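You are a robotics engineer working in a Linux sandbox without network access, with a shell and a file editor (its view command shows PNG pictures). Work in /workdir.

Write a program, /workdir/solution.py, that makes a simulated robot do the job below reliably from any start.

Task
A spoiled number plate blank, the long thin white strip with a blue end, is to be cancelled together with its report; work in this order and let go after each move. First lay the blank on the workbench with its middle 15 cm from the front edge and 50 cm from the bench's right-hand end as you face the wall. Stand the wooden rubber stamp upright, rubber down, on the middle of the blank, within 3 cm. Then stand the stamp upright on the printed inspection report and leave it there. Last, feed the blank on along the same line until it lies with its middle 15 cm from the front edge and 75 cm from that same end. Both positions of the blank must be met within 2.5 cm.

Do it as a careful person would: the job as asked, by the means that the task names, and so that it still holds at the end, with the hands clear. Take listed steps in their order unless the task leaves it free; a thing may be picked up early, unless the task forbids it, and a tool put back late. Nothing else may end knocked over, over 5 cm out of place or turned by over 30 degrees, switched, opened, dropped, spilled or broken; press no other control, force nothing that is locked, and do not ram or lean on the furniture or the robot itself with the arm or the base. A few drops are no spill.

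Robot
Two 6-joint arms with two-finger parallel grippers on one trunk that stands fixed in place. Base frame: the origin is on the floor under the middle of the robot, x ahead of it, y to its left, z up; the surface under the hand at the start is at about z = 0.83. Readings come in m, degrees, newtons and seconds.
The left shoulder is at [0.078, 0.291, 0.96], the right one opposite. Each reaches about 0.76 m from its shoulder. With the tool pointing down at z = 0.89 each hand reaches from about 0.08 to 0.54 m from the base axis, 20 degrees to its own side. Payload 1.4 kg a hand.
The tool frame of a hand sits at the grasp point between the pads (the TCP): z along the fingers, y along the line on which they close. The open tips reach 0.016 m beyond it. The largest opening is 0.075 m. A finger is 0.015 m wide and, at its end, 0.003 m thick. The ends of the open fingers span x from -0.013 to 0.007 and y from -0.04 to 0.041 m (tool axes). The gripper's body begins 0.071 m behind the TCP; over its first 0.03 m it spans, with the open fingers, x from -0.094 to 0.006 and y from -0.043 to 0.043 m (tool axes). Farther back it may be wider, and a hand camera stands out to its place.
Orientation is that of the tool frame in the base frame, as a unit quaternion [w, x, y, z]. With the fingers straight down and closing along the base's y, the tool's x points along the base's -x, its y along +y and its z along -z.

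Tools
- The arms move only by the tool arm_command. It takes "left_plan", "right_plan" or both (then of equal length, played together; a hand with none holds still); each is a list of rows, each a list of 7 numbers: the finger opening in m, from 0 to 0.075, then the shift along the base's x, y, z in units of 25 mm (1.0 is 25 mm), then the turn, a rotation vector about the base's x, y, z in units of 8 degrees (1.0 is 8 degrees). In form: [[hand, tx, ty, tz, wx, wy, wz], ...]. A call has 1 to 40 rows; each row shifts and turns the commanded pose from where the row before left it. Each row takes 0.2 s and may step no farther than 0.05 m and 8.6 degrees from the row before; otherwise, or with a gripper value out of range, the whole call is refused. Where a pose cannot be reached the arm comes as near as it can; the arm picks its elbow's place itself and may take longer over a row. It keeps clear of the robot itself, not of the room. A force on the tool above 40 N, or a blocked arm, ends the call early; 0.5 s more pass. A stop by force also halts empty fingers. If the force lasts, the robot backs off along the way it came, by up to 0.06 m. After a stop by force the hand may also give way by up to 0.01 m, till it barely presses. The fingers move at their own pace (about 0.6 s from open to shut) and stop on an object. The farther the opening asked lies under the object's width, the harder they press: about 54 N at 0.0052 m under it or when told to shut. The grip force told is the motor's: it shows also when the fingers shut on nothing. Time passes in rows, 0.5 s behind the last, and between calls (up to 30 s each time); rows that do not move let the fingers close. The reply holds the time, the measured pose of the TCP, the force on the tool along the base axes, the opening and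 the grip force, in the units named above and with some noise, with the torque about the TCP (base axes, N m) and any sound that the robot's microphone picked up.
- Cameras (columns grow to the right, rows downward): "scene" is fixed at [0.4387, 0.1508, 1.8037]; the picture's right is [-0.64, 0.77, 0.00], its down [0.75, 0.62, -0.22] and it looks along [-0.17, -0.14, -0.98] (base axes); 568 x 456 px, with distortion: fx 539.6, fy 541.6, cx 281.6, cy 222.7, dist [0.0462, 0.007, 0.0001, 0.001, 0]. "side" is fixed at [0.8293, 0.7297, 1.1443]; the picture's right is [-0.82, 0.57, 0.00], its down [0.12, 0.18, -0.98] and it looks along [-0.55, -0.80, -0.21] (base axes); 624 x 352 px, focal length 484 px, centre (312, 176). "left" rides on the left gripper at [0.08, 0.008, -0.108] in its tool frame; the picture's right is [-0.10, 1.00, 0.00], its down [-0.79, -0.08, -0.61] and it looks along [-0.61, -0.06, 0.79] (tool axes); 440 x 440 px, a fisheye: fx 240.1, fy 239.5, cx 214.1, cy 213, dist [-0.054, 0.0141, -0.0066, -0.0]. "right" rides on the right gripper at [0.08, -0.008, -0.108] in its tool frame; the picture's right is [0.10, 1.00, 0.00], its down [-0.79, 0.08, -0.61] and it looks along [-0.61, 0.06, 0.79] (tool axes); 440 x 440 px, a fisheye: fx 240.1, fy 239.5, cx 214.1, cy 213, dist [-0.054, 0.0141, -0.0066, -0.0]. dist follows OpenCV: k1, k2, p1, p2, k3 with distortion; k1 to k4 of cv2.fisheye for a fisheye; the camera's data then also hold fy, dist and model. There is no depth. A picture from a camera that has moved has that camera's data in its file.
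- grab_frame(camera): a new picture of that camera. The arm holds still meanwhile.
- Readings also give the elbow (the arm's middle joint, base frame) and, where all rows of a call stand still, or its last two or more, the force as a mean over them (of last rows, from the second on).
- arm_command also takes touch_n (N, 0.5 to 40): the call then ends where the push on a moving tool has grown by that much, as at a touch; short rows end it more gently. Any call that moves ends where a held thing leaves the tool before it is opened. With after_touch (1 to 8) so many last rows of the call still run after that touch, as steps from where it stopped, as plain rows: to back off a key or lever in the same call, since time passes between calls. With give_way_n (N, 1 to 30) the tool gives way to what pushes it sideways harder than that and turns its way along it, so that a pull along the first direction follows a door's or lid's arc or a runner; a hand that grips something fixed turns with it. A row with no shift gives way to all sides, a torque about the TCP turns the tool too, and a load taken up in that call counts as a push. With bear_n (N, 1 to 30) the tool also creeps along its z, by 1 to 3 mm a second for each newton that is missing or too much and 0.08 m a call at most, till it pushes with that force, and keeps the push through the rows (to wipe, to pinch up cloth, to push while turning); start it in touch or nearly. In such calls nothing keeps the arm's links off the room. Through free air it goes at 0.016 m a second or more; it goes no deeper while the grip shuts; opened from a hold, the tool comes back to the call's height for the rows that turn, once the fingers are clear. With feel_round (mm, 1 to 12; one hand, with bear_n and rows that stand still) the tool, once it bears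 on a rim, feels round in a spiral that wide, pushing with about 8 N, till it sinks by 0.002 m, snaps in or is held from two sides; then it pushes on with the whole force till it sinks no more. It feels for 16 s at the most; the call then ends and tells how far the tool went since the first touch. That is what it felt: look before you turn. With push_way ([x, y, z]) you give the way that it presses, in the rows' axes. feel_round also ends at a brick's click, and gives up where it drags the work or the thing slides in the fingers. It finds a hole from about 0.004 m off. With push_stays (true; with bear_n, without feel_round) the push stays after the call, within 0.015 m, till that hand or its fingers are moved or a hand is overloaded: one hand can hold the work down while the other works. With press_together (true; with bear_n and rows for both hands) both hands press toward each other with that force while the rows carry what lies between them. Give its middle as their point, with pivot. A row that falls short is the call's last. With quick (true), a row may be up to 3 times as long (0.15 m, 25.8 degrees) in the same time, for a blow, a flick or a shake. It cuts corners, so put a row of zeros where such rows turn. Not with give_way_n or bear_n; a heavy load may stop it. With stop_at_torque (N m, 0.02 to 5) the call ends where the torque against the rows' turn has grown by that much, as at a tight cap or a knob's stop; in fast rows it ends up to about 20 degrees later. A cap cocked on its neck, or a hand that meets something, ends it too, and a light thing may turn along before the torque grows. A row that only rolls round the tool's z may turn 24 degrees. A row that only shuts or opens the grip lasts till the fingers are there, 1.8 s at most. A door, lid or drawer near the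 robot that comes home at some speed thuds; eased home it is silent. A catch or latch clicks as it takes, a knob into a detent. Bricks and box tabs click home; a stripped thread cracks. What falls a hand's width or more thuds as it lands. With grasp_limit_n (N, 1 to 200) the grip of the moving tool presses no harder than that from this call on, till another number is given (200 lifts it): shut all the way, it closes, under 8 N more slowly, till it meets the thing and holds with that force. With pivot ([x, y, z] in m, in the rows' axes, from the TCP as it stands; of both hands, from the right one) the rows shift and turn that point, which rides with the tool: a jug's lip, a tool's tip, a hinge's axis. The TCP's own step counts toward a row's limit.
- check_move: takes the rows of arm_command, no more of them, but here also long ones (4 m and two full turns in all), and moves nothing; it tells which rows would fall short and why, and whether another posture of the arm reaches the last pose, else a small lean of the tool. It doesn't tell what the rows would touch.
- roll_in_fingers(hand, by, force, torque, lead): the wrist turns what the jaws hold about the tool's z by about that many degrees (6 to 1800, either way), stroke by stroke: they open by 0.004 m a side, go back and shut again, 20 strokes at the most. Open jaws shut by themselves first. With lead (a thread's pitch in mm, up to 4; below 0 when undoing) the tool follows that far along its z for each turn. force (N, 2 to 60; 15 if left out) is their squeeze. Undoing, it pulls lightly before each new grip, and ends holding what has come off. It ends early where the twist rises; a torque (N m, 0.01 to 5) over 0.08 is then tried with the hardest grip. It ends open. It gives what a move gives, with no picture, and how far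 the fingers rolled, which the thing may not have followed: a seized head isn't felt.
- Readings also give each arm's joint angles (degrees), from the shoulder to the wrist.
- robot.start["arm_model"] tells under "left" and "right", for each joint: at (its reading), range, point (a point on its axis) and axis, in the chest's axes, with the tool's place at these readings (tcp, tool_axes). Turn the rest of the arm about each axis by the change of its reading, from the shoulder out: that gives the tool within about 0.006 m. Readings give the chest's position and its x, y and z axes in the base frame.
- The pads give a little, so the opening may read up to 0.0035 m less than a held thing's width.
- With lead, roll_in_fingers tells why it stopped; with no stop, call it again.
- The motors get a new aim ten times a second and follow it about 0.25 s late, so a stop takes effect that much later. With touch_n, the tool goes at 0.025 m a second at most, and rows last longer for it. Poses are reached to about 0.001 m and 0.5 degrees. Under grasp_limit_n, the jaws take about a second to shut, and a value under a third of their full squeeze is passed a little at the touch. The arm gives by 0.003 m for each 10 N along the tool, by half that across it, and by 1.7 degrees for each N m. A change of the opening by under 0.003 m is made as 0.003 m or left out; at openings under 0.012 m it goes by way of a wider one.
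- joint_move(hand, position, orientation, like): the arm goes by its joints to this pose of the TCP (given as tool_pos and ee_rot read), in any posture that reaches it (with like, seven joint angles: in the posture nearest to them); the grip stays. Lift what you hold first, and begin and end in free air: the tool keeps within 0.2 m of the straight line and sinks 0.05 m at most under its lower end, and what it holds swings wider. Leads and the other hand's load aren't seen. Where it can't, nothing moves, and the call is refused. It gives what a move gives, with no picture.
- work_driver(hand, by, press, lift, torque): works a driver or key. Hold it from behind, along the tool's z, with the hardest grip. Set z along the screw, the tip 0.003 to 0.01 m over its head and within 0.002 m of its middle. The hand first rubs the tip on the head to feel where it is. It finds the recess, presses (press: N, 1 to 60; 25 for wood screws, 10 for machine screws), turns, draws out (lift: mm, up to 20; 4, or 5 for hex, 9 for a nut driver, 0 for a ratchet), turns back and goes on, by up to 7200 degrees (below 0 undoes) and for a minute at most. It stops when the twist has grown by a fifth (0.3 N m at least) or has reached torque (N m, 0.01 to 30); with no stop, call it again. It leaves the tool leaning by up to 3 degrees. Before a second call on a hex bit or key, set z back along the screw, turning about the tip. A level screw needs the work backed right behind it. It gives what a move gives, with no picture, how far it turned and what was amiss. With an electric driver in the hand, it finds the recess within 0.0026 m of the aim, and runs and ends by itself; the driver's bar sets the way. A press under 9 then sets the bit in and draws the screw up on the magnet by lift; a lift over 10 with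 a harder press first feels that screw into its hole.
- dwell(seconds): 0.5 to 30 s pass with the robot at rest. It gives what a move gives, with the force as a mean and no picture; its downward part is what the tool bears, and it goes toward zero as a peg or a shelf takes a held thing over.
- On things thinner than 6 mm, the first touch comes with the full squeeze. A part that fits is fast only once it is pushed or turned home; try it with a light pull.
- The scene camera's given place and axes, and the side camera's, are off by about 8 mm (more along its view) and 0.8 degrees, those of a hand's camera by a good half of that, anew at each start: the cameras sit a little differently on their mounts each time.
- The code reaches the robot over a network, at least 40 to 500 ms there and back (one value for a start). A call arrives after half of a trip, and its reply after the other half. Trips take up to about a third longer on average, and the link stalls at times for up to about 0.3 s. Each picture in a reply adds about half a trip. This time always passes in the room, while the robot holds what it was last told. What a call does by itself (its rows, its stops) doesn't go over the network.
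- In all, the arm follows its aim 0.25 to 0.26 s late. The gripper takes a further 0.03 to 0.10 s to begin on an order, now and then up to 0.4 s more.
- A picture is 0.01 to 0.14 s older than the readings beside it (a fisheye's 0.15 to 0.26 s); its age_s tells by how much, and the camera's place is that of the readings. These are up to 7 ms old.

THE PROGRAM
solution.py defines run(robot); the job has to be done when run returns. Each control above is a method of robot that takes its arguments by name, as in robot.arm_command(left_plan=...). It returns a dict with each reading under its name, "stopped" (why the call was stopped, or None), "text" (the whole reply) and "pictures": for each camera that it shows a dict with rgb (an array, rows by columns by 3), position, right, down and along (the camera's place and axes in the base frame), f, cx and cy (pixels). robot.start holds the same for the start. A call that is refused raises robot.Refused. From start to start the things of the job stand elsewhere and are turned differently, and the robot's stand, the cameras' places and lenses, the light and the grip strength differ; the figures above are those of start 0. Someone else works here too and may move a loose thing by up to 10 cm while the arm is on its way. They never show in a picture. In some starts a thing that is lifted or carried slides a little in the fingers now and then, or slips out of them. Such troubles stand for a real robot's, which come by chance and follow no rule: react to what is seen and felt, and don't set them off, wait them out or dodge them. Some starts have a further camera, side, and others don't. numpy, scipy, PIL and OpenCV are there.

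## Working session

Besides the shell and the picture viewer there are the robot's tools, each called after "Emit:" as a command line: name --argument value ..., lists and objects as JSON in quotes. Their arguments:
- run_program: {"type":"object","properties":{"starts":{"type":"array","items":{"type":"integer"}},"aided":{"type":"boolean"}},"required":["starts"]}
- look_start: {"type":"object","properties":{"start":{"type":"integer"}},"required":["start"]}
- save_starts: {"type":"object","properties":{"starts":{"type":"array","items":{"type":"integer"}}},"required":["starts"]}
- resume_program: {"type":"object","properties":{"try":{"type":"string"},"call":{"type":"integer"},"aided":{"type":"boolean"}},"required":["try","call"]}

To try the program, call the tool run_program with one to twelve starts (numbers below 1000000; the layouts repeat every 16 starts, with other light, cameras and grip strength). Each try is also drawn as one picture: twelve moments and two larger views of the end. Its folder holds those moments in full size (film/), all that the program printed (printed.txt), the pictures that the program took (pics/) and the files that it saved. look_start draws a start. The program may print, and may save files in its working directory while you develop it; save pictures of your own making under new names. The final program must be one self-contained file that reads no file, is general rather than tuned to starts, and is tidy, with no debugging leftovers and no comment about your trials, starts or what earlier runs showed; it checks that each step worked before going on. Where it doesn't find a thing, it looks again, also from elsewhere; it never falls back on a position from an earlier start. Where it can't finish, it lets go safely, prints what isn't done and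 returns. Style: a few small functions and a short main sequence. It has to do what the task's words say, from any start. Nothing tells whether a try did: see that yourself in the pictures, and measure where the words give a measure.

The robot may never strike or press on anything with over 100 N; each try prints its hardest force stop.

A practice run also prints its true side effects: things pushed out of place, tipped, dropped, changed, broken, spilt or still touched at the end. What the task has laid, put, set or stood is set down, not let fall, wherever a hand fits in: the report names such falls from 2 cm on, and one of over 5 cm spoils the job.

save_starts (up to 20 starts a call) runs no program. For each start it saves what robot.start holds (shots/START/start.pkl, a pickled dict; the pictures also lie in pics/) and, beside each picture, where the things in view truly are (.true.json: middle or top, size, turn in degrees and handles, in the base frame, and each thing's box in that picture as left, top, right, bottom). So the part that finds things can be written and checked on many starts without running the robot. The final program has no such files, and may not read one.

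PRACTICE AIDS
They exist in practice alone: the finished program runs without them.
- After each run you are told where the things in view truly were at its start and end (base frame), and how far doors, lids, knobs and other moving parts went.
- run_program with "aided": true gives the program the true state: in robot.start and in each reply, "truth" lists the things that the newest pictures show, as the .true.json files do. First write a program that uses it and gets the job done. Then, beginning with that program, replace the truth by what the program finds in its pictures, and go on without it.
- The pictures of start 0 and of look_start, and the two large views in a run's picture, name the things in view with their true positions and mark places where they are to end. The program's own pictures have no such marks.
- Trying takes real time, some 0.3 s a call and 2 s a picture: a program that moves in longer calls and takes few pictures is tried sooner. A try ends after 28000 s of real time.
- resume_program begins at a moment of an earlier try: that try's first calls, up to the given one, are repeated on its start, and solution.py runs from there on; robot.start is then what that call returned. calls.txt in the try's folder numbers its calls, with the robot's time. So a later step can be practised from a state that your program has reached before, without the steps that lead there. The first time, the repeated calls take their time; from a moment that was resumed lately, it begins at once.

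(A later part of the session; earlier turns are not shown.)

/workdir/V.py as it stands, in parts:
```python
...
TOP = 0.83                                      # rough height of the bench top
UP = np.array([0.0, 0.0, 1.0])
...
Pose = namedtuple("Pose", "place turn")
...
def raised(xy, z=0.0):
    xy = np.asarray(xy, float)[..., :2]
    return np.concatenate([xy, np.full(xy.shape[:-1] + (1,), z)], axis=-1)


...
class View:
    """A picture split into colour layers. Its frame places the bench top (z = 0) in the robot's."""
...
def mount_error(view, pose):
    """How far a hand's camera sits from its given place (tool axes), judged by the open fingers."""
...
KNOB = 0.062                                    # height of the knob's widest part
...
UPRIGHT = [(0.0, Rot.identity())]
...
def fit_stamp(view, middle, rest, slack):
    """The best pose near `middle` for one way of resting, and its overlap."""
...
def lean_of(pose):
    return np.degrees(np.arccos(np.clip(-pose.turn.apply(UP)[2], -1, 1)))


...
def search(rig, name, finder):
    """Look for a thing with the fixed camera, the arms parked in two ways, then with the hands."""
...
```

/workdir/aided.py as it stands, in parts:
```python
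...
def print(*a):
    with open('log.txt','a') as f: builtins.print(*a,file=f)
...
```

View /tmp/w.png

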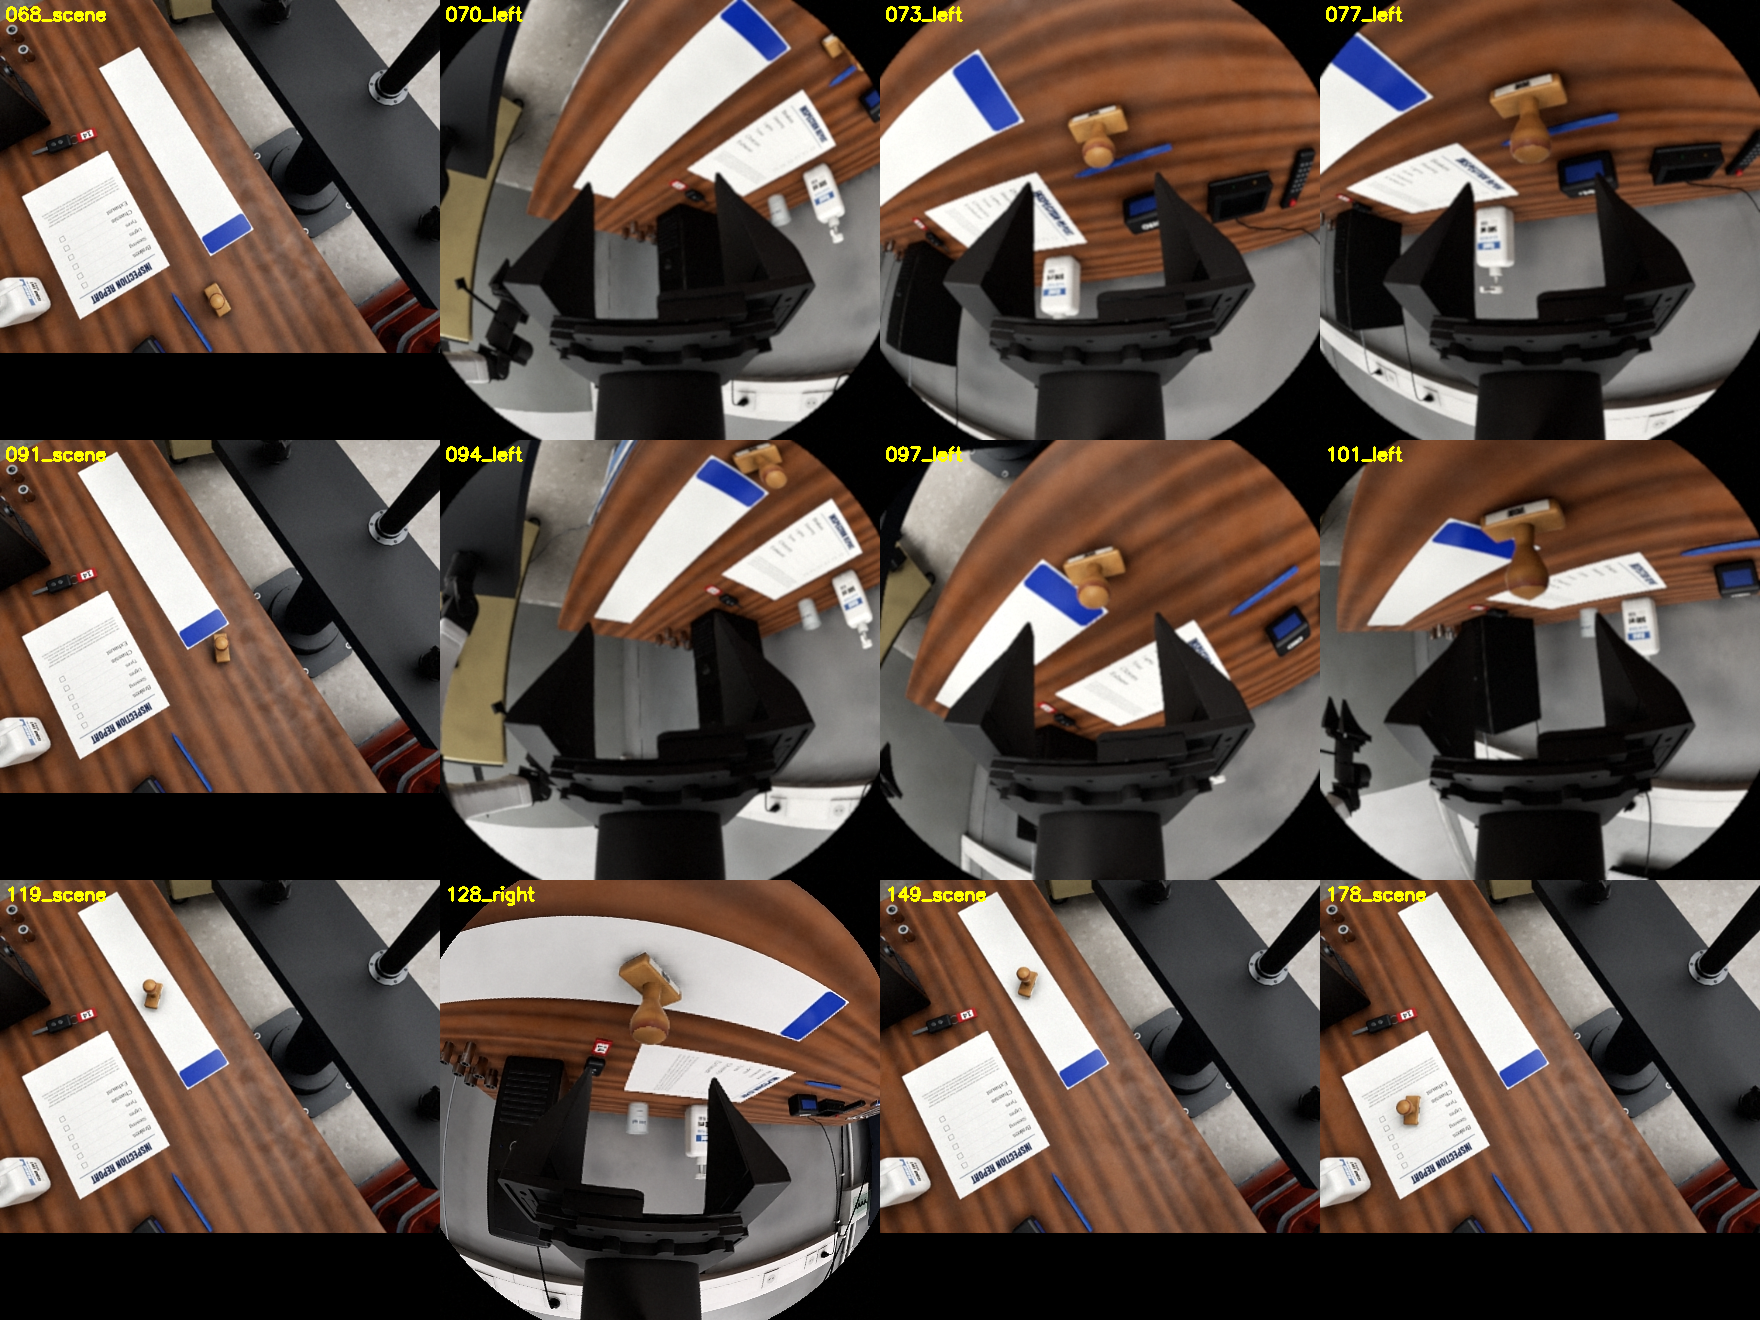

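```bash
cd /workdir && cat dev_tail.py; cat stress_tail.py; ls
```

```text
# ---- development logging
import pickle, builtins, time
np.set_printoptions(suppress=True, precision=4, linewidth=200)
_T = {}; _n = [0]
def _log(*a):
    with open('log.txt', 'a') as f: builtins.print(*a, file=f)
def _truth(rep):
    for t in rep.get('truth') or []:
        o = _T.get(t['name'])
        if o and 'centre' in t and t['name'] not in ('socket', 'spanner') and (np.linalg.norm(np.subtract(t['centre'], o['centre'])) > 0.005 or abs(t.get('tilt', 0) - o.get('tilt', 0)) > 3):
            _log('      TRUE', t['name'], t['centre'], t.get('yaw'), t.get('tilt'))
        _T[t['name']] = t
def _short(x):
    if isinstance(x, Pose): return f"Pose({x.place},{x.turn.as_euler('ZYX', degrees=True).round()})"
    if isinstance(x, (Rect, Edge)): return f"{type(x).__name__}({x[0]},{angle(x[1]):.1f})"
    if isinstance(x, View): return 'View'
    if isinstance(x, Rig) or callable(x): return ''
    return str(x)
class _Robot:
    def __init__(s, r): s.r = r; s.start = r.start; s.Refused = r.Refused; _truth(r.start)
    def __getattr__(s, name):
        def call(**k):
            rep = getattr(s.r, name)(**k); _truth(rep)
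            if name == 'grab_frame':
                pickle.dump((rep['pictures'][k['camera']], dict(_T), {}), open(f"p{_n[0]:02d}_{k['camera']}.pkl", 'wb')); _log('  PIC', _n[0], k['camera']); _n[0] += 1
            if name == 'check_move': _log('  check', rep['text'][:200])
            for line in rep.get('text', '').splitlines():
                if name != 'check_move' and any(w in line for w in ('reach', 'short', 'sound', 'clear')): _log('  !!', line[:200])
            return rep
        return call
_move = Rig.move
def _m(s, goals, step=0.03, **o):
    ok = _move(s, goals, step, **o)
    for h, g in goals.items():
        _log('   ', h[0], s.reply['clock'], g.place, 'err', ((s.pose(h).place - g.place) * 1000).round(0), round(np.degrees((s.pose(h).turn * g.turn.inv()).magnitude()), 1), 'F', s.reply[h + '_wrist_force'], 'w', s.reply[h + '_grip_width'], s.reply['stopped'] or ('' if ok else 'SHORT'))
    return ok
Rig.move = _m
def _wrap(name):
    f = globals()[name]
    def g(*a, **k):
        r = f(*a, **k)
        extra = ''
        if name == 'register' and r: extra = f'{(reading_error(r, a[1].centre) * 1000).round()} tilt {r.frame[0].as_rotvec(degrees=True).round(1)}'
        if name == 'locate': extra = _T.get('plate blank' if a[2] == BLANK else 'report sheet', {}).get('centre', '')
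        if name == 'find_stamp': extra = _T.get('rubber stamp', {}).get('centre', '')
        if name in ('lay_blank', 'stand_stamp') and _T:
            top = _T['workbench top']['top']; b = np.array(_T['plate blank']['centre'][:2])
            extra = f"RESULT blank from front/end {(b - [top[0] - 0.365, top[1] - 0.8]).round(3)} stamp-blank {(_T['rubber stamp']['centre'][:2] - b).round(3)} stamp-report {np.subtract(_T['rubber stamp']['centre'], _T['report sheet']['centre'])[:2].round(3)}"
        _log(name, '->', _short(r), extra)
        return r
    globals()[name] = g
for _name in ('measure_front', 'measure_end', 'locate', 'register', 'find_stamp', 'choose_lean', 'mount_error', 'take_knob', 'touch_blank', 'drag_blank', 'lay_blank', 'stand_stamp', 'carry_stamp'):
    _wrap(_name)
_run = run
_fit = fit_stamp
def fit_stamp(view, middle, rest, slack):
    r = _fit(view, middle, rest, slack)
    if slack > 0.01:
        rig = _RIG[0]; h = min(HANDS, key=lambda h: np.linalg.norm(rig.pose(h).place - view.picture['position'])); p = rig.pose(h)
        _log('fit', h, r[0].place, round(float(r[1]), 2), 'in tool', (p.turn.inv().apply(r[0].place + (TOP + KNOB) * UP - p.place) * 1000).round(1), 'lean', round(lean_of(p)), _T.get('rubber stamp', {}).get('centre', ''))
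    return r
_RIG = [None]; _grip = Rig.grip; _init = Rig.__init__
def _i(s, robot): _RIG[0] = s; _init(s, robot)
def _g(s, hand, opening):
    w = _grip(s, hand, opening)
    if opening == 0 and w > 0.02: fit_stamp(s.view(hand), raised(s.pose(hand).place, 0.03), UPRIGHT[0], 0.012)
    return w
Rig.grip = _g; Rig.__init__ = _i
def run(robot):
    _run(_Robot(robot))

# ---- stress: scrambled layout, stale positions, drops
_S = dict(rng=None, drops=0, stale=0)
_m2 = Rig.move
def _m3(s, goals, step=0.03, **o):
    (h, g), *rest = goals.items()
    if not rest and s.opening[h] == 0 and _S['drops'] and gap(g.place, s.aim[h].place) > 0.1 and _S['rng'].random() < 0.6:
        _S['drops'] -= 1
        n = int(gap(g.place, s.aim[h].place) / step) + 1; k = int(_S['rng'].integers(1, n))
        row = s.row(h, s.aim[h], g, n)
        s.reply = s.robot.arm_command(**{h + '_plan': [row] * k + [[0.036] + row[1:]] * min(3, n - k)})
        s.aim[h] = s.pose(h); s.opening[h] = 0.036
        s.reply = dict(s.reply, **{h + '_grip_width': 0.0})
        _log('  !! DROP', h, k, n, s.pose(h).place, s.reply['stopped'])
        return False
    return _m2(s, goals, step, **o)
Rig.move = _m3
_tb = touch_blank
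def touch_blank(rig, blank, goal):
    if _S['stale'] and _S['rng'].random() < 0.5:
        _S['stale'] -= 1; d = heading(_S['rng'].uniform(0, 360)) * _S['rng'].uniform(0.04, 0.1)
        _log('  !! STALE blank', d); blank.centre[:] += d
    return _tb(rig, blank, goal)
_cs = carry_stamp
def carry_stamp(rig, edge, hand, stamp, target):
    if _S['stale'] and _S['rng'].random() < 0.5:
        _S['stale'] -= 1; d = heading(_S['rng'].uniform(0, 360)) * 0.1
        _log('  !! STALE stamp', d); stamp = shifted(stamp, raised(d))
    return _cs(rig, edge, hand, stamp, target)
_run2 = _run
def _run(robot):
    rng = _S['rng'] = np.random.default_rng(int(abs(robot.start['left_tool_pos'][0] * 1e4 + robot.start['right_tool_pos'][1] * 1e6)))
    _S.update(drops=2, stale=2)
    _run2(robot)
V.py
V_old.py
aided.py
base.py
build.sh
dev_tail.py
exp.py
kin.py
mont.py
part_head.py
part_motion.py
part_stamp.py
part_vision.py
pics
right_tail.py
runs
shots
show.py
showp.py
solution.py
start0
stress_tail.py
summ.sh
vis.py
vis2.py
```

```bash
cd /workdir && cp solution.py final_v1.py && cat > solution.py <<'E'
def run(robot):
    print(robot.start["text"][:900])
    for cam in ("left", "scene"):
        r = robot.grab_frame(camera=cam)
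    for t in r.get("truth", []):
        if t["name"] in ("rubber stamp", "plate blank"):
            print(t)
E
```

```text
(no output)
```

Emit:
resume_program --try "019_start24682" --call 73 --aided true

```text
start 24682: the program ran to its end; ended at 79 s after 2 calls; force stops 0; side effects: stamp is still touched; picture: runs/020_start24682/film.png
truly, at the start (base frame, m): plate blank middle [0.345, -0.084, 0.831], turned -90.0 degrees; workbench top top [0.655, 0.15, 0.83], turned -90.0 degrees; rubber stamp middle [0.527, 0.192, 0.869], turned -90.0 degrees; report sheet middle [0.68, -0.07, 0.83], its own corners [[0.572, -0.217, 0.83], [0.782, -0.22, 0.831], [0.788, 0.077, 0.831], [0.578, 0.08, 0.83]], 100% lying open; workbench drawer lock middle [0.332, 0.222, 0.69], turned to 90.0 degrees (shut 0.0, open 90.0); pen middle [0.595, 0.2, 0.834], turned -85.0 degrees; workbench right drawer middle [0.51, -0.075, 0.654], slid to 0.0 (shut 0.0, open 0.44); car key middle [0.646, -0.283, 0.837], turned -10.0 degrees; diagnostic adapter middle [0.69, 0.22, 0.855], turned -82.0 degrees; computer power key middle [0.642, -0.395, 0.989], slid to -0.0 (shut 0.0, open 0.004)
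truly, at the end (base frame, m): plate blank middle [0.439, -0.15, 0.831], turned -90.0 degrees; workbench top top [0.655, 0.15, 0.83], turned -90.0 degrees; rubber stamp middle [0.523, 0.196, 0.884], turned -89.0 degrees; report sheet middle [0.68, -0.07, 0.83], its own corners [[0.572, -0.217, 0.83], [0.782, -0.22, 0.831], [0.788, 0.077, 0.831], [0.578, 0.08, 0.83]], 100% lying open; pen middle [0.595, 0.2, 0.834], turned -85.0 degrees; diagnostic adapter middle [0.69, 0.22, 0.855], turned -82.0 degrees; adapter dock middle [0.72, 0.38, 0.846], turned -90.0 degrees; workbench right drawer middle [0.51, -0.075, 0.654], slid to 0.0 (shut 0.0, open 0.44); sanitiser bottle middle [0.85, -0.01, 0.907], turned -90.0 degrees; sanitiser pump middle [0.839, -0.01, 1.015], slid to -0.0 (shut 0.0, open 0.013); remote control middle [0.72, 0.52, 0.838], turned -90.0 degrees; computer power key middle [0.642, -0.395, 0.989], slid to -0.0 (shut 0.0, open 0.004); socket middle [0.62, -0.52, 0.849], turned -90.0 degrees; socket middle [0.62, -0.58, 0.849], turned -70.0 degrees; remote power key middle [0.772, 0.52, 0.851], slid to -0.0 (shut 0.0, open 0.004); socket middle [0.68, -0.52, 0.849], turned -50.0 degrees
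truly, parts that move: workbench drawer lock turns from 0 (shut) to 90 (open) degrees: 90 at the start, 90 to 90 on the way, 90 at the end; workbench right drawer slides from 0 (shut) to 440 (open) mm: 0 at the start, 0 to 0 on the way, 0 at the end; computer power key slides from 0 (shut) to 4 (open) mm: -0 at the start, -0 to -0 on the way, -0 at the end; workbench left drawer slides from 0 (shut) to 440 (open) mm: 0 at the start, 0 to 0 on the way, 0 at the end; sanitiser pump slides from 0 (shut) to 13 (open) mm: -0 at the start, -0 to -0 on the way, -0 at the end; remote power key slides from 0 (shut) to 4 (open) mm: -0 at the start, -0 to -0 on the way, -0 at the end
clock: 78.2
left_tool_pos: [0.5379, 0.1868, 0.912]
left_ee_rot: [0.345, 0.11, 0.931, -0.041]
left_wrist_force: [0.1, 0.5, -3.1]
left_wrist_torque: [-0.04, -0.07, 0.0]
left_grip_width: 0.0281
left_finger_force: 32.3
left_joint angles: [13.3, 24.1, 0.0, 97.6, 17.6, 89.9, 0.0]
left_elbow: [0.1839, 0.271, 1.2011]
right_tool_pos: [0.2712, -0.4815, 1.029]
right_ee_rot: [0.209, 0.252, 0.943, -0.056]
right_wrist_force: [2.6, -0.5, 1.6]
right_wrist_torque: [-0.06, 0.0, -0.08]
right_grip_width: 0.0746
right_finger_force: 0.0
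right_joint angles: [-42.0, -10.9, 0.0, 104.0, 62.4, 84.9, -11.0]
right_elbow: [0.0381, -0.28, 1.2191]
left joints allow a turn about the tool's z of: [120.0, -120.0]
chest position: [0.0001, 0.0001, 0.96]
chest axes: [[1.0, 0.0, 0.0], [0.0, 1.0, 0.0], [0.0, 0.0, 1.0]]
{'name': 'plate blank', 'centre': [0.439, -0.15, 0.831], 'size': [0.52, 0.11, 0.001], 'yaw': -90.0, 'tilt': 0, 'foot_top_z': [0.83, 0.831]}
{'name': 'rubber stamp', 'centre': [0.523, 0.196, 0.884], 'size': [0.062, 0.032, 0.078], 'yaw': -89.0, 'tilt': 2, 'foot_top_z': [0.845, 0.924], 'handles': [[0.524, 0.196, 0.906]]}
```

Emit:
resume_program --try "019_start24682" --call 74 --aided true

```text
start 24682: the program ran to its end; ended at 82 s after 2 calls; force stops 0; side effects: stamp is still touched; picture: runs/021_start24682/film.png
truly, at the start (base frame, m): plate blank middle [0.345, -0.084, 0.831], turned -90.0 degrees; workbench top top [0.655, 0.15, 0.83], turned -90.0 degrees; rubber stamp middle [0.527, 0.192, 0.869], turned -90.0 degrees; report sheet middle [0.68, -0.07, 0.83], its own corners [[0.572, -0.217, 0.83], [0.782, -0.22, 0.831], [0.788, 0.077, 0.831], [0.578, 0.08, 0.83]], 100% lying open; workbench drawer lock middle [0.332, 0.222, 0.69], turned to 90.0 degrees (shut 0.0, open 90.0); pen middle [0.595, 0.2, 0.834], turned -85.0 degrees; workbench right drawer middle [0.51, -0.075, 0.654], slid to 0.0 (shut 0.0, open 0.44); car key middle [0.646, -0.283, 0.837], turned -10.0 degrees; diagnostic adapter middle [0.69, 0.22, 0.855], turned -82.0 degrees; computer power key middle [0.642, -0.395, 0.989], slid to -0.0 (shut 0.0, open 0.004)
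truly, at the end (base frame, m): plate blank middle [0.439, -0.15, 0.831], turned -90.0 degrees; workbench top top [0.655, 0.15, 0.83], turned -90.0 degrees; rubber stamp middle [0.435, 0.167, 0.87], turned -100.0 degrees; report sheet middle [0.68, -0.07, 0.83], its own corners [[0.572, -0.217, 0.83], [0.782, -0.22, 0.831], [0.788, 0.077, 0.831], [0.578, 0.08, 0.83]], 100% lying open; pen middle [0.595, 0.2, 0.834], turned -85.0 degrees; diagnostic adapter middle [0.69, 0.22, 0.855], turned -82.0 degrees; workbench right drawer middle [0.51, -0.075, 0.654], slid to 0.0 (shut 0.0, open 0.44); adapter dock middle [0.72, 0.38, 0.846], turned -90.0 degrees; computer power key middle [0.642, -0.395, 0.989], slid to -0.0 (shut 0.0, open 0.004); socket middle [0.62, -0.52, 0.849], turned -90.0 degrees; socket middle [0.62, -0.58, 0.849], turned -70.0 degrees; sanitiser bottle middle [0.85, -0.01, 0.907], turned -90.0 degrees; socket middle [0.68, -0.52, 0.849], turned -50.0 degrees; sanitiser pump middle [0.839, -0.01, 1.015], slid to -0.0 (shut 0.0, open 0.013)
truly, parts that move: workbench drawer lock turns from 0 (shut) to 90 (open) degrees: 90 at the start, 90 to 90 on the way, 90 at the end; workbench right drawer slides from 0 (shut) to 440 (open) mm: 0 at the start, 0 to 0 on the way, 0 at the end; computer power key slides from 0 (shut) to 4 (open) mm: -0 at the start, -0 to -0 on the way, -0 at the end; sanitiser pump slides from 0 (shut) to 13 (open) mm: -0 at the start, -0 to -0 on the way, -0 at the end; remote power key slides from 0 (shut) to 4 (open) mm: -0 at the start, -0 to -0 on the way, -0 at the end
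clock: 81.8
left_tool_pos: [0.4399, 0.1563, 0.9164]
left_ee_rot: [0.361, 0.167, 0.915, -0.066]
left_wrist_force: [7.0, -1.4, -0.1]
left_wrist_torque: [-0.05, -0.03, 0.07]
left_grip_width: 0.025
left_finger_force: 30.7
left_joint angles: [20.7, 5.0, 0.0, 122.4, 9.5, 90.0, 0.1]
left_elbow: [0.0999, 0.285, 1.2231]
right_tool_pos: [0.2712, -0.4815, 1.029]
right_ee_rot: [0.209, 0.252, 0.943, -0.056]
right_wrist_force: [2.6, -0.4, 1.6]
right_wrist_torque: [-0.06, 0.0, -0.08]
right_grip_width: 0.0746
right_finger_force: 0.0
right_joint angles: [-42.0, -10.9, 0.0, 104.0, 62.4, 84.9, -11.0]
right_elbow: [0.0381, -0.28, 1.2191]
left joints allow a turn about the tool's z of: [120.0, -120.0]
chest position: [0.0001, 0.0001, 0.96]
chest axes: [[1.0, 0.0, 0.0], [0.0, 1.0, 0.0], [0.0, 0.0, 1.0]]
{'name': 'plate blank', 'centre': [0.439, -0.15, 0.831], 'size': [0.52, 0.11, 0.001], 'yaw': -90.0, 'tilt': 0, 'foot_top_z': [0.83, 0.831]}
{'name': 'rubber stamp', 'centre': [0.435, 0.167, 0.87], 'size': [0.062, 0.032, 0.078], 'yaw': -100.0, 'tilt': 2, 'foot_top_z': [0.83, 0.909], 'handles': [[0.434, 0.167, 0.892]]}
```

Emit:
resume_program --try "019_start24682" --call 75 --aided true

```text
start 24682: the program ran to its end; ended at 86 s after 2 calls; force stops 0; side effects: none; picture: runs/022_start24682/film.png
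truly, at the start (base frame, m): plate blank middle [0.345, -0.084, 0.831], turned -90.0 degrees; workbench top top [0.655, 0.15, 0.83], turned -90.0 degrees; rubber stamp middle [0.527, 0.192, 0.869], turned -90.0 degrees; report sheet middle [0.68, -0.07, 0.83], its own corners [[0.572, -0.217, 0.83], [0.782, -0.22, 0.831], [0.788, 0.077, 0.831], [0.578, 0.08, 0.83]], 100% lying open; workbench drawer lock middle [0.332, 0.222, 0.69], turned to 90.0 degrees (shut 0.0, open 90.0); pen middle [0.595, 0.2, 0.834], turned -85.0 degrees; workbench right drawer middle [0.51, -0.075, 0.654], slid to 0.0 (shut 0.0, open 0.44); car key middle [0.646, -0.283, 0.837], turned -10.0 degrees; diagnostic adapter middle [0.69, 0.22, 0.855], turned -82.0 degrees; computer power key middle [0.642, -0.395, 0.989], slid to -0.0 (shut 0.0, open 0.004)
truly, at the end (base frame, m): plate blank middle [0.435, -0.233, 0.831], turned -89.0 degrees; workbench top top [0.655, 0.15, 0.83], turned -90.0 degrees; rubber stamp middle [0.43, 0.064, 0.869], turned -123.0 degrees; report sheet middle [0.68, -0.07, 0.83], its own corners [[0.572, -0.217, 0.83], [0.782, -0.22, 0.831], [0.788, 0.077, 0.831], [0.578, 0.08, 0.83]], 100% lying open; pen middle [0.595, 0.2, 0.834], turned -85.0 degrees; workbench right drawer middle [0.51, -0.075, 0.654], slid to 0.0 (shut 0.0, open 0.44); diagnostic adapter middle [0.69, 0.22, 0.855], turned -82.0 degrees; car key middle [0.646, -0.283, 0.837], turned -10.0 degrees; computer power key middle [0.642, -0.395, 0.989], slid to -0.0 (shut 0.0, open 0.004); socket middle [0.62, -0.52, 0.849], turned -90.0 degrees; socket middle [0.62, -0.58, 0.849], turned -70.0 degrees; sanitiser bottle middle [0.85, -0.01, 0.907], turned -90.0 degrees; sanitiser pump middle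 [0.839, -0.01, 1.015], slid to -0.0 (shut 0.0, open 0.013); socket middle [0.68, -0.52, 0.849], turned -50.0 degrees
truly, parts that move: workbench drawer lock turns from 0 (shut) to 90 (open) degrees: 90 at the start, 90 to 90 on the way, 90 at the end; workbench right drawer slides from 0 (shut) to 440 (open) mm: 0 at the start, 0 to 0 on the way, 0 at the end; computer power key slides from 0 (shut) to 4 (open) mm: -0 at the start, -0 to -0 on the way, -0 at the end; sanitiser pump slides from 0 (shut) to 13 (open) mm: -0 at the start, -0 to -0 on the way, -0 at the end; remote power key slides from 0 (shut) to 4 (open) mm: -0 at the start, -0 to -0 on the way, -0 at the end
clock: 85.3
left_tool_pos: [0.4345, -0.0074, 0.9127]
left_ee_rot: [0.343, 0.293, 0.886, -0.109]
left_wrist_force: [1.3, -0.4, 0.0]
left_wrist_torque: [0.0, 0.01, 0.02]
left_grip_width: 0.0
left_finger_force: 12.9
left_joint angles: [40.1, 21.9, 0.0, 101.5, 14.4, 92.7, 2.4]
left_elbow: [0.1499, 0.224, 1.2051]
right_tool_pos: [0.2715, -0.4815, 1.0289]
right_ee_rot: [0.209, 0.251, 0.943, -0.056]
right_wrist_force: [0.0, 0.8, -0.2]
right_wrist_torque: [-0.01, 0.01, -0.02]
right_grip_width: 0.0746
right_finger_force: 0.0
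right_joint angles: [-41.9, -10.8, 0.0, 104.0, 62.3, 85.0, -11.0]
right_elbow: [0.0381, -0.28, 1.2191]
left joints allow a turn about the tool's z of: [120.0, -120.0]
chest position: [0.0001, 0.0001, 0.96]
chest axes: [[1.0, 0.0, 0.0], [0.0, 1.0, 0.0], [0.0, 0.0, 1.0]]
stopped in row 12 (left hand): the held thing left the tool; the commanded pose is now the measured one
{'name': 'plate blank', 'centre': [0.435, -0.233, 0.831], 'size': [0.52, 0.11, 0.001], 'yaw': -89.0, 'tilt': 0, 'foot_top_z': [0.83, 0.831]}
{'name': 'rubber stamp', 'centre': [0.43, 0.064, 0.869], 'size': [0.062, 0.032, 0.078], 'yaw': -123.0, 'tilt': 0, 'foot_top_z': [0.83, 0.908], 'handles': [[0.43, 0.064, 0.891]]}
```

Emit:
resume_program --try "019_start24682" --call 71 --aided true

```text
start 24682: the program ran to its end; ended at 77 s after 2 calls; force stops 0; side effects: stamp is still touched; picture: runs/023_start24682/film.png
truly, at the start (base frame, m): plate blank middle [0.345, -0.084, 0.831], turned -90.0 degrees; workbench top top [0.655, 0.15, 0.83], turned -90.0 degrees; rubber stamp middle [0.527, 0.192, 0.869], turned -90.0 degrees; report sheet middle [0.68, -0.07, 0.83], its own corners [[0.572, -0.217, 0.83], [0.782, -0.22, 0.831], [0.788, 0.077, 0.831], [0.578, 0.08, 0.83]], 100% lying open; workbench drawer lock middle [0.332, 0.222, 0.69], turned to 90.0 degrees (shut 0.0, open 90.0); pen middle [0.595, 0.2, 0.834], turned -85.0 degrees; workbench right drawer middle [0.51, -0.075, 0.654], slid to 0.0 (shut 0.0, open 0.44); car key middle [0.646, -0.283, 0.837], turned -10.0 degrees; diagnostic adapter middle [0.69, 0.22, 0.855], turned -82.0 degrees; computer power key middle [0.642, -0.395, 0.989], slid to -0.0 (shut 0.0, open 0.004)
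truly, at the end (base frame, m): plate blank middle [0.439, -0.15, 0.831], turned -90.0 degrees; workbench top top [0.655, 0.15, 0.83], turned -90.0 degrees; rubber stamp middle [0.528, 0.195, 0.869], turned -89.0 degrees; report sheet middle [0.68, -0.07, 0.83], its own corners [[0.572, -0.217, 0.83], [0.782, -0.22, 0.831], [0.788, 0.077, 0.831], [0.578, 0.08, 0.83]], 100% lying open; pen middle [0.595, 0.2, 0.834], turned -85.0 degrees; diagnostic adapter middle [0.69, 0.22, 0.855], turned -82.0 degrees; adapter dock middle [0.72, 0.38, 0.846], turned -90.0 degrees; workbench right drawer middle [0.51, -0.075, 0.654], slid to 0.0 (shut 0.0, open 0.44); sanitiser bottle middle [0.85, -0.01, 0.907], turned -90.0 degrees; remote control middle [0.72, 0.52, 0.838], turned -90.0 degrees; computer power key middle [0.642, -0.395, 0.989], slid to -0.0 (shut 0.0, open 0.004); sanitiser pump middle [0.839, -0.01, 1.015], slid to -0.0 (shut 0.0, open 0.013); socket middle [0.62, -0.52, 0.849], turned -90.0 degrees; remote power key middle [0.772, 0.52, 0.851], slid to -0.0 (shut 0.0, open 0.004); socket middle [0.62, -0.58, 0.849], turned -70.0 degrees; socket middle [0.68, -0.52, 0.849], turned -50.0 degrees
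truly, parts that move: workbench drawer lock turns from 0 (shut) to 90 (open) degrees: 90 at the start, 90 to 90 on the way, 90 at the end; workbench right drawer slides from 0 (shut) to 440 (open) mm: 0 at the start, 0 to 0 on the way, 0 at the end; computer power key slides from 0 (shut) to 4 (open) mm: -0 at the start, -0 to -0 on the way, -0 at the end; workbench left drawer slides from 0 (shut) to 440 (open) mm: 0 at the start, 0 to 0 on the way, 0 at the end; sanitiser pump slides from 0 (shut) to 13 (open) mm: -0 at the start, -0 to -0 on the way, -0 at the end; remote power key slides from 0 (shut) to 4 (open) mm: -0 at the start, -0 to -0 on the way, -0 at the end
clock: 76.2
left_tool_pos: [0.5413, 0.1865, 0.8967]
left_ee_rot: [0.361, 0.108, 0.925, -0.043]
left_wrist_force: [-1.0, 0.5, 0.3]
left_mean force: [-3.41, 0.66, 0.25]
left_wrist_torque: [-0.04, -0.04, 0.01]
left_grip_width: 0.0281
left_finger_force: 32.7
left_joint angles: [13.3, 24.9, 0.0, 101.2, 11.3, 89.9, 0.0]
left_elbow: [0.188, 0.2701, 1.199]
right_tool_pos: [0.2712, -0.4816, 1.029]
right_ee_rot: [0.209, 0.252, 0.943, -0.056]
right_wrist_force: [2.4, -0.6, 0.8]
right_mean force: [2.64, -0.69, 1.36]
right_wrist_torque: [-0.04, -0.03, -0.05]
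right_grip_width: 0.0746
right_finger_force: 0.0
right_joint angles: [-42.0, -10.9, 0.0, 104.0, 62.4, 84.9, -11.0]
right_elbow: [0.0379, -0.2799, 1.219]
left joints allow a turn about the tool's z of: [120.0, -120.0]
chest position: [0.0001, 0.0001, 0.96]
chest axes: [[1.0, 0.0, 0.0], [0.0, 1.0, 0.0], [0.0, 0.0, 1.0]]
{'name': 'plate blank', 'centre': [0.439, -0.15, 0.831], 'size': [0.52, 0.11, 0.001], 'yaw': -90.0, 'tilt': 0, 'foot_top_z': [0.83, 0.831]}
{'name': 'rubber stamp', 'centre': [0.528, 0.195, 0.869], 'size': [0.062, 0.032, 0.078], 'yaw': -89.0, 'tilt': 0, 'foot_top_z': [0.83, 0.908], 'handles': [[0.528, 0.195, 0.891]]}
```

```bash
cd /workdir && ls runs/02[0-3]_start24682/pics | tr '\n' ' '; python3 - <<'E'
import glob,numpy as np,cv2
from PIL import Image
ims=[]
for r in ('023','020','021','022'):
    f=sorted(glob.glob(f'/workdir/runs/{r}_start24682/pics/*_left.png'))[-1]
    im=np.array(Image.open(f).convert('RGB'))[60:300,100:340]; im=cv2.resize(im,None,fx=2,fy=2,interpolation=cv2.INTER_CUBIC)
    im=(255*(im/255.)**0.6).astype(np.uint8)
    cv2.putText(im,r,(5,20),0,0.6,(255,255,0),2); ims.append(im)
Image.fromarray(np.hstack(ims)).save('/tmp/w.png')
E
```

```text
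runs/020_start24682/pics: 088_left.json 088_left.png 089_scene.json 089_scene.png  runs/021_start24682/pics: 090_left.json 090_left.png 091_scene.json 091_scene.png  runs/022_start24682/pics: 092_left.json 092_left.png 093_scene.json 093_scene.png  runs/023_start24682/pics: 086_left.json 086_left.png 087_scene.json 087_scene.png 
```

View /tmp/w.png

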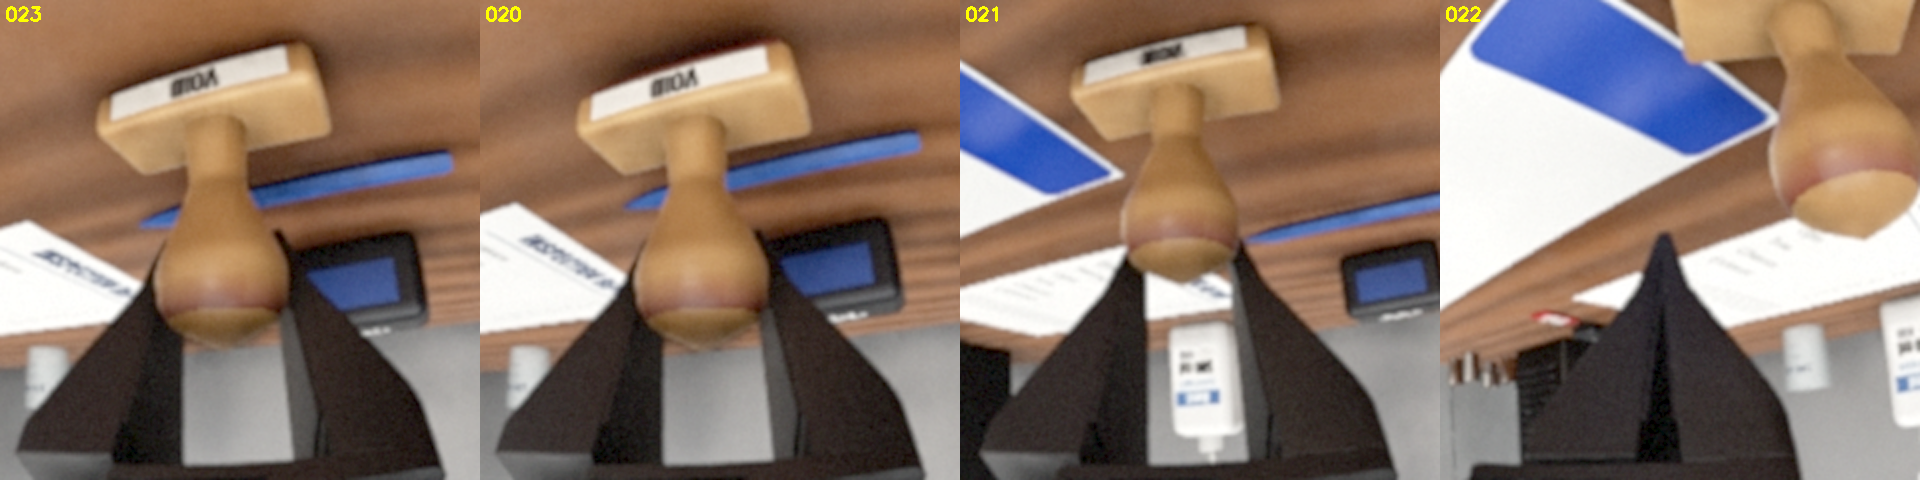

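```bash
cd /workdir && cat > /tmp/intool.py <<'E'
import sys,glob,json,numpy as np
from PIL import Image
sys.path.insert(0,'/workdir')
import V
from V import *
np.set_printoptions(suppress=True,precision=1)
def load(p):
    d=json.load(open(p[:-4]+'.json')); d={k:(np.array(v) if isinstance(v,list) else v) for k,v in d.items()}
    d['rgb']=np.array(Image.open(p).convert('RGB')); return d
def pose_of(d,hand='left'):
    s=1 if hand=='left' else -1
    C=np.array([[-0.10*s,1,0],[-0.79,-0.08*s,-0.61],[-0.61,-0.06*s,0.79]])
    R,_=Rot.align_vectors(np.array([d['right'],d['down'],d['along']]),C)
    return Pose(d['position']-R.apply([0.08,0.008*s,-0.108]),R)
d=load('runs/019_start24682/pics/001_left.png'); m=mount_error(View(d),pose_of(d)); print('mount',m*1000)
for f in ['runs/019_start24682/pics/077_left.png']+[sorted(glob.glob(f'runs/{r}_start24682/pics/*_left.png'))[-1] for r in ('023','020','021')]:
    d=load(f); p=pose_of(d); v=View(dict(d,position=d['position']+p.turn.apply(m)))
    st,q=fit_stamp(v,raised(p.place,0.03) if '077' not in f else np.array([0.54,0.19,0.03]),UPRIGHT[0],0.012)
    print(f[5:8],p.place*1000,st.place*1000,round(q,2),'in tool',p.turn.inv().apply(st.place+(TOP+KNOB)*UP-p.place)*1000,'lean',round(lean_of(p)))
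E
python3 /tmp/intool.py; for d in runs/017_start* runs/013_start*; do grep -B1 '^fit' $d/log.txt | awk '/ w 0.0[23]/{w=$(NF)} /^fit/{if(w){print w, $0; w=""}}' | sed 's/\[0\.[^]]*\]//g' ; done | sort | awk '{print}' | cut -c1-120 | head -60
```

```text
mount [-6.   0.5 -0.5]
019 [497.5 198.2 957.3] [538.8 188.    8. ] 0.83 in tool [ 6.3 -0.6 71. ] lean 42
023 [540.8 186.  896.7] [529.7 189.    7.4] 0.8 in tool [ 6.6  0.3 -9.7] lean 43
020 [537.4 186.8 912. ] [524.4 190.5  23.7] 0.82 in tool [  7.8   0.5 -11.6] lean 41
021 [439.4 156.5 916.4] [439.5 157.4   7.8] 0.84 in tool [11.5  0.9 11.9] lean 43
```

```bash
cd /workdir && cat > /tmp/grips.py <<'E'
import re,sys,glob,numpy as np
rows=[]
for d in sorted(sum([glob.glob(f'runs/{r}_start*') for r in sys.argv[1:]],[])):
    L=open(d+'/log.txt').read().splitlines()
    for i,l in enumerate(L):
        if l.startswith('fit') and 'PIC' in L[i-1] and re.search(r' w 0\.0[23]',L[i-2]):
            w=float(re.search(r' w (\S+)',L[i-2]).group(1)); t=[float(x) for x in re.search(r'in tool \[([^\]]*)\]',l).group(1).split()]
            err=re.search(r'err \[([^\]]*)\] (\S+)',L[i-2]).groups()
            q=l.split(']')[1].split()[0]; lean=re.search(r'lean (\d+)',l).group(1)
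            ws=[]
            for x in L[i+1:]:
                m=re.search(r' w (\S+)',x)
                if m:
                    if float(m.group(1))>0.05: break
                    ws.append(float(m.group(1)))
            rows.append((t[0],f"{d[5:]:14s} {l.split()[1]:5s} x{t[0]:6.1f} y{t[1]:5.1f} z{t[2]:6.1f} q {q} lean {lean} w {w*1000:.1f} min {min(ws)*1000:.1f} err {err[0]} {err[1]}"))
for _,r in sorted(rows): print(r)
E
python3 /tmp/grips.py 012 013 017
```

```text
017_start64    left  x -13.1 y -4.2 z   8.4 q 0.55 lean 44 w 30.1 min 30.1 err 1. 2. 3. 0.4
012_start23    left  x -11.4 y -1.3 z   2.8 q 0.62 lean 55 w 29.7 min 29.7 err -3.  1. -6. 1.4
012_start24    left  x -11.0 y  1.9 z   1.0 q 0.53 lean 55 w 29.1 min 29.1 err -3.  0. -8. 0.8
012_start21    right x -10.9 y  0.5 z   6.9 q 0.75 lean 55 w 30.0 min 29.6 err -2.  1. -7. 0.9
012_start4     right x -10.7 y  0.2 z  10.0 q 0.73 lean 51 w 29.4 min 29.4 err -1.  0. -1. 0.4
013_start38    left  x -10.7 y -2.4 z   4.3 q 0.44 lean 54 w 30.0 min 30.0 err -1. -0.  0. 0.1
012_start4     left  x -10.5 y -0.2 z  -0.6 q 0.67 lean 55 w 29.4 min 29.4 err -3.  1. -8. 0.9
012_start11    left  x -10.2 y  0.1 z  -1.8 q 0.73 lean 51 w 29.5 min 29.5 err  0. -0. -3. 0.3
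017_start71    right x -10.2 y  2.3 z  13.1 q 0.72 lean 56 w 30.0 min 30.0 err -2.  0. -0. 0.3
013_start39    right x  -9.6 y  2.3 z  17.5 q 0.69 lean 56 w 29.6 min 29.6 err -1. -2.  0. 0.2
017_start54    left  x  -9.5 y -2.7 z   4.8 q 0.47 lean 53 w 30.2 min 29.5 err -2. -0.  5. 0.3
017_start70    left  x  -9.0 y -2.2 z   2.7 q 0.46 lean 53 w 30.0 min 30.0 err -3. -1.  2. 0.3
012_start11    right x  -8.9 y  0.1 z  -4.1 q 0.79 lean 55 w 29.2 min 29.2 err -0. -2. -7. 0.8
012_start26    right x  -8.7 y -0.8 z   3.8 q 0.7 lean 55 w 29.7 min 29.7 err  1.  1. -1. 0.7
017_start54    right x  -8.7 y  3.4 z   9.9 q 0.7 lean 56 w 29.9 min 29.9 err -3. -2.  2. 0.2
013_start38    right x  -8.3 y  1.9 z   8.9 q 0.74 lean 56 w 29.6 min 29.6 err -2. -2.  2. 0.3
013_start44    right x  -8.3 y  0.6 z   6.4 q 0.71 lean 55 w 29.2 min 29.2 err -2. -1.  1. 0.1
012_start26    left  x  -8.2 y -1.2 z  -3.4 q 0.74 lean 43 w 29.7 min 29.7 err -1.  3. -4. 1.2
013_start36    right x  -7.5 y  0.2 z   0.4 q 0.76 lean 52 w 29.6 min 29.6 err  0. -2. -0. 0.1
017_start65    right x  -7.5 y  1.7 z  10.3 q 0.77 lean 56 w 29.4 min 29.4 err -2. -2.  2. 0.3
013_start44    left  x  -7.4 y  0.6 z  -0.6 q 0.76 lean 39 w 29.8 min 29.8 err -2.  1.  2. 0.2
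017_start65    left  x  -7.3 y -0.3 z   0.7 q 0.71 lean 47 w 29.8 min 29.8 err -3. -1. -1. 0.4
017_start68    left  x  -7.2 y -1.2 z   1.0 q 0.56 lean 54 w 28.9 min 28.9 err -4.  1.  2. 0.1
017_start66    right x  -7.1 y  0.2 z  -5.4 q 0.84 lean 42 w 29.4 min 29.4 err -2. -1.  2. 0.2
017_start70    right x  -6.8 y  2.9 z   6.2 q 0.74 lean 56 w 29.3 min 29.3 err -1. -3.  2. 0.2
013_start41    right x  -6.7 y  1.4 z   7.1 q 0.76 lean 56 w 28.9 min 28.9 err -3. -1. -3. 0.5
012_start21    left  x  -6.6 y -3.2 z  -1.0 q 0.59 lean 57 w 29.6 min 29.6 err  2. -3.  3. 0.7
012_start4     right x  -6.6 y  0.8 z  -3.4 q 0.83 lean 35 w 29.6 min 29.6 err 1. 0. 1. 0.2
013_start40    right x  -6.2 y  0.7 z  -4.4 q 0.73 lean 56 w 29.1 min 29.1 err -2. -4.  1. 0.5
012_start21    right x  -6.1 y  0.5 z  -2.8 q 0.83 lean 35 w 29.2 min 29.2 err  3. -0. -4. 0.2
017_start68    right x  -6.0 y  0.2 z   0.3 q 0.62 lean 51 w 29.6 min 29.6 err -1. -2. -1. 0.5
017_start67    left  x  -5.4 y -1.6 z  -1.7 q 0.75 lean 39 w 30.0 min 30.0 err  2. -1.  4. 0.6
012_start26    right x  -5.1 y  0.1 z  -7.2 q 0.88 lean 35 w 29.4 min 29.4 err  2.  1. -2. 0.5
017_start64    right x  -5.0 y  1.0 z  -5.5 q 0.76 lean 52 w 29.2 min 29.2 err -2. -2. -4. 0.9
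013_start46    right x  -4.9 y  1.1 z  -4.9 q 0.74 lean 56 w 29.2 min 29.2 err -2.  0.  1. 0.3
013_start40    right x  -4.5 y  0.2 z  -9.9 q 0.87 lean 35 w 28.6 min 28.6 err  2. -2.  4. 0.4
017_start69    right x  -4.4 y  3.2 z   5.8 q 0.69 lean 55 w 28.9 min 28.9 err -1. -2. -1. 0.8
017_start72    right x  -4.4 y  0.3 z  -2.3 q 0.76 lean 56 w 29.3 min 29.3 err -2. -0. -0. 0.0
012_start24    right x  -3.5 y  0.6 z -10.3 q 0.76 lean 55 w 28.0 min 28.0 err -3.  1.  2. 0.7
012_start23    right x  -3.3 y  2.5 z  -4.1 q 0.64 lean 56 w 28.5 min 28.5 err  1. -2.  1. 0.4
013_start41    left  x  -2.6 y -0.6 z  -3.3 q 0.75 lean 40 w 29.3 min 29.3 err -2. -1.  3. 0.3
017_start73    left  x  -2.3 y -1.0 z  -4.8 q 0.82 lean 40 w 29.4 min 29.4 err -0. -1.  4. 0.3
012_start24    right x  -2.2 y  1.1 z  -2.2 q 0.83 lean 34 w 29.7 min 29.7 err -2. -0. -5. 1.0
017_start67    right x  -2.2 y  2.7 z   3.3 q 0.74 lean 56 w 29.0 min 29.0 err -0. -2. -1. 0.2
017_start73    right x  -2.2 y  1.1 z   4.8 q 0.78 lean 56 w 29.2 min 29.2 err -2. -2.  0. 0.3
017_start74    right x  -1.9 y -0.2 z  -4.5 q 0.77 lean 56 w 29.6 min 29.6 err -1. -1. -0. 0.2
013_start47    left  x  -1.8 y  1.2 z  -0.9 q 0.64 lean 56 w 29.8 min 29.8 err -1. -3.  5. 0.5
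017_start69    left  x  -1.6 y -1.9 z  -1.9 q 0.61 lean 55 w 29.6 min 29.6 err -3.  1.  0. 0.3
013_start46    left  x  -1.0 y -0.9 z  -4.0 q 0.71 lean 56 w 29.2 min 29.2 err -3. -1.  1. 0.2
013_start37    left  x  -0.7 y -2.3 z  -3.1 q 0.57 lean 56 w 29.5 min 29.5 err -2.  2.  0. 0.2
017_start66    left  x   0.1 y  0.4 z  -4.9 q 0.8 lean 43 w 29.6 min 29.6 err  1. -1.  2. 0.3
013_start37    right x   0.2 y  1.6 z -10.5 q 0.78 lean 56 w 28.6 min 28.6 err -3.  0. -1. 0.1
013_start45    left  x   0.5 y -1.3 z  -4.3 q 0.83 lean 40 w 29.4 min 29.4 err 1. 0. 4. 0.5
017_start71    left  x   0.5 y -0.6 z  -8.1 q 0.74 lean 56 w 29.0 min 29.0 err -2.  1. -1. 0.4
013_start40    left  x   0.6 y  2.3 z  -6.2 q 0.62 lean 56 w 29.0 min 29.0 err -3. -2.  1. 0.2
013_start42    right x   0.7 y -0.4 z  -5.6 q 0.75 lean 56 w 29.2 min 29.2 err -2.  3.  3. 0.3
017_start72    left  x   0.8 y  1.4 z  -4.6 q 0.64 lean 56 w 29.3 min 29.3 err -2. -1.  1. 0.0
013_start42    left  x   1.0 y -0.2 z  -8.0 q 0.81 lean 42 w 29.2 min 29.2 err -1.  4. -1. 0.2
013_start39    left  x   1.3 y -1.3 z  -7.7 q 0.64 lean 56 w 29.3 min 29.3 err -4. -0.  0. 0.5
013_start43    left  x   1.5 y  0.5 z  -5.0 q 0.79 lean 49 w 29.8 min 29.8 err -1.  1.  4. 0.4
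013_start47    right x   1.6 y  0.8 z -12.0 q 0.79 lean 56 w 29.1 min 29.1 err -2.  1.  0. 0.4
017_start74    left  x   2.3 y -0.8 z  -7.5 q 0.84 lean 42 w 29.6 min 29.6 err -1.  3.  1. 0.3
013_start43    right x   2.7 y -0.2 z -12.6 q 0.8 lean 54 w 28.6 min 28.6 err -3. -0.  0. 0.6
013_start45    right x   3.0 y  1.0 z -13.9 q 0.81 lean 56 w 28.8 min 28.8 err -1.  2.  0. 0.5
013_start36    left  x   3.8 y -1.9 z -12.1 q 0.57 lean 54 w 28.3 min 28.3 err -1. -0.  0. 0.3
```

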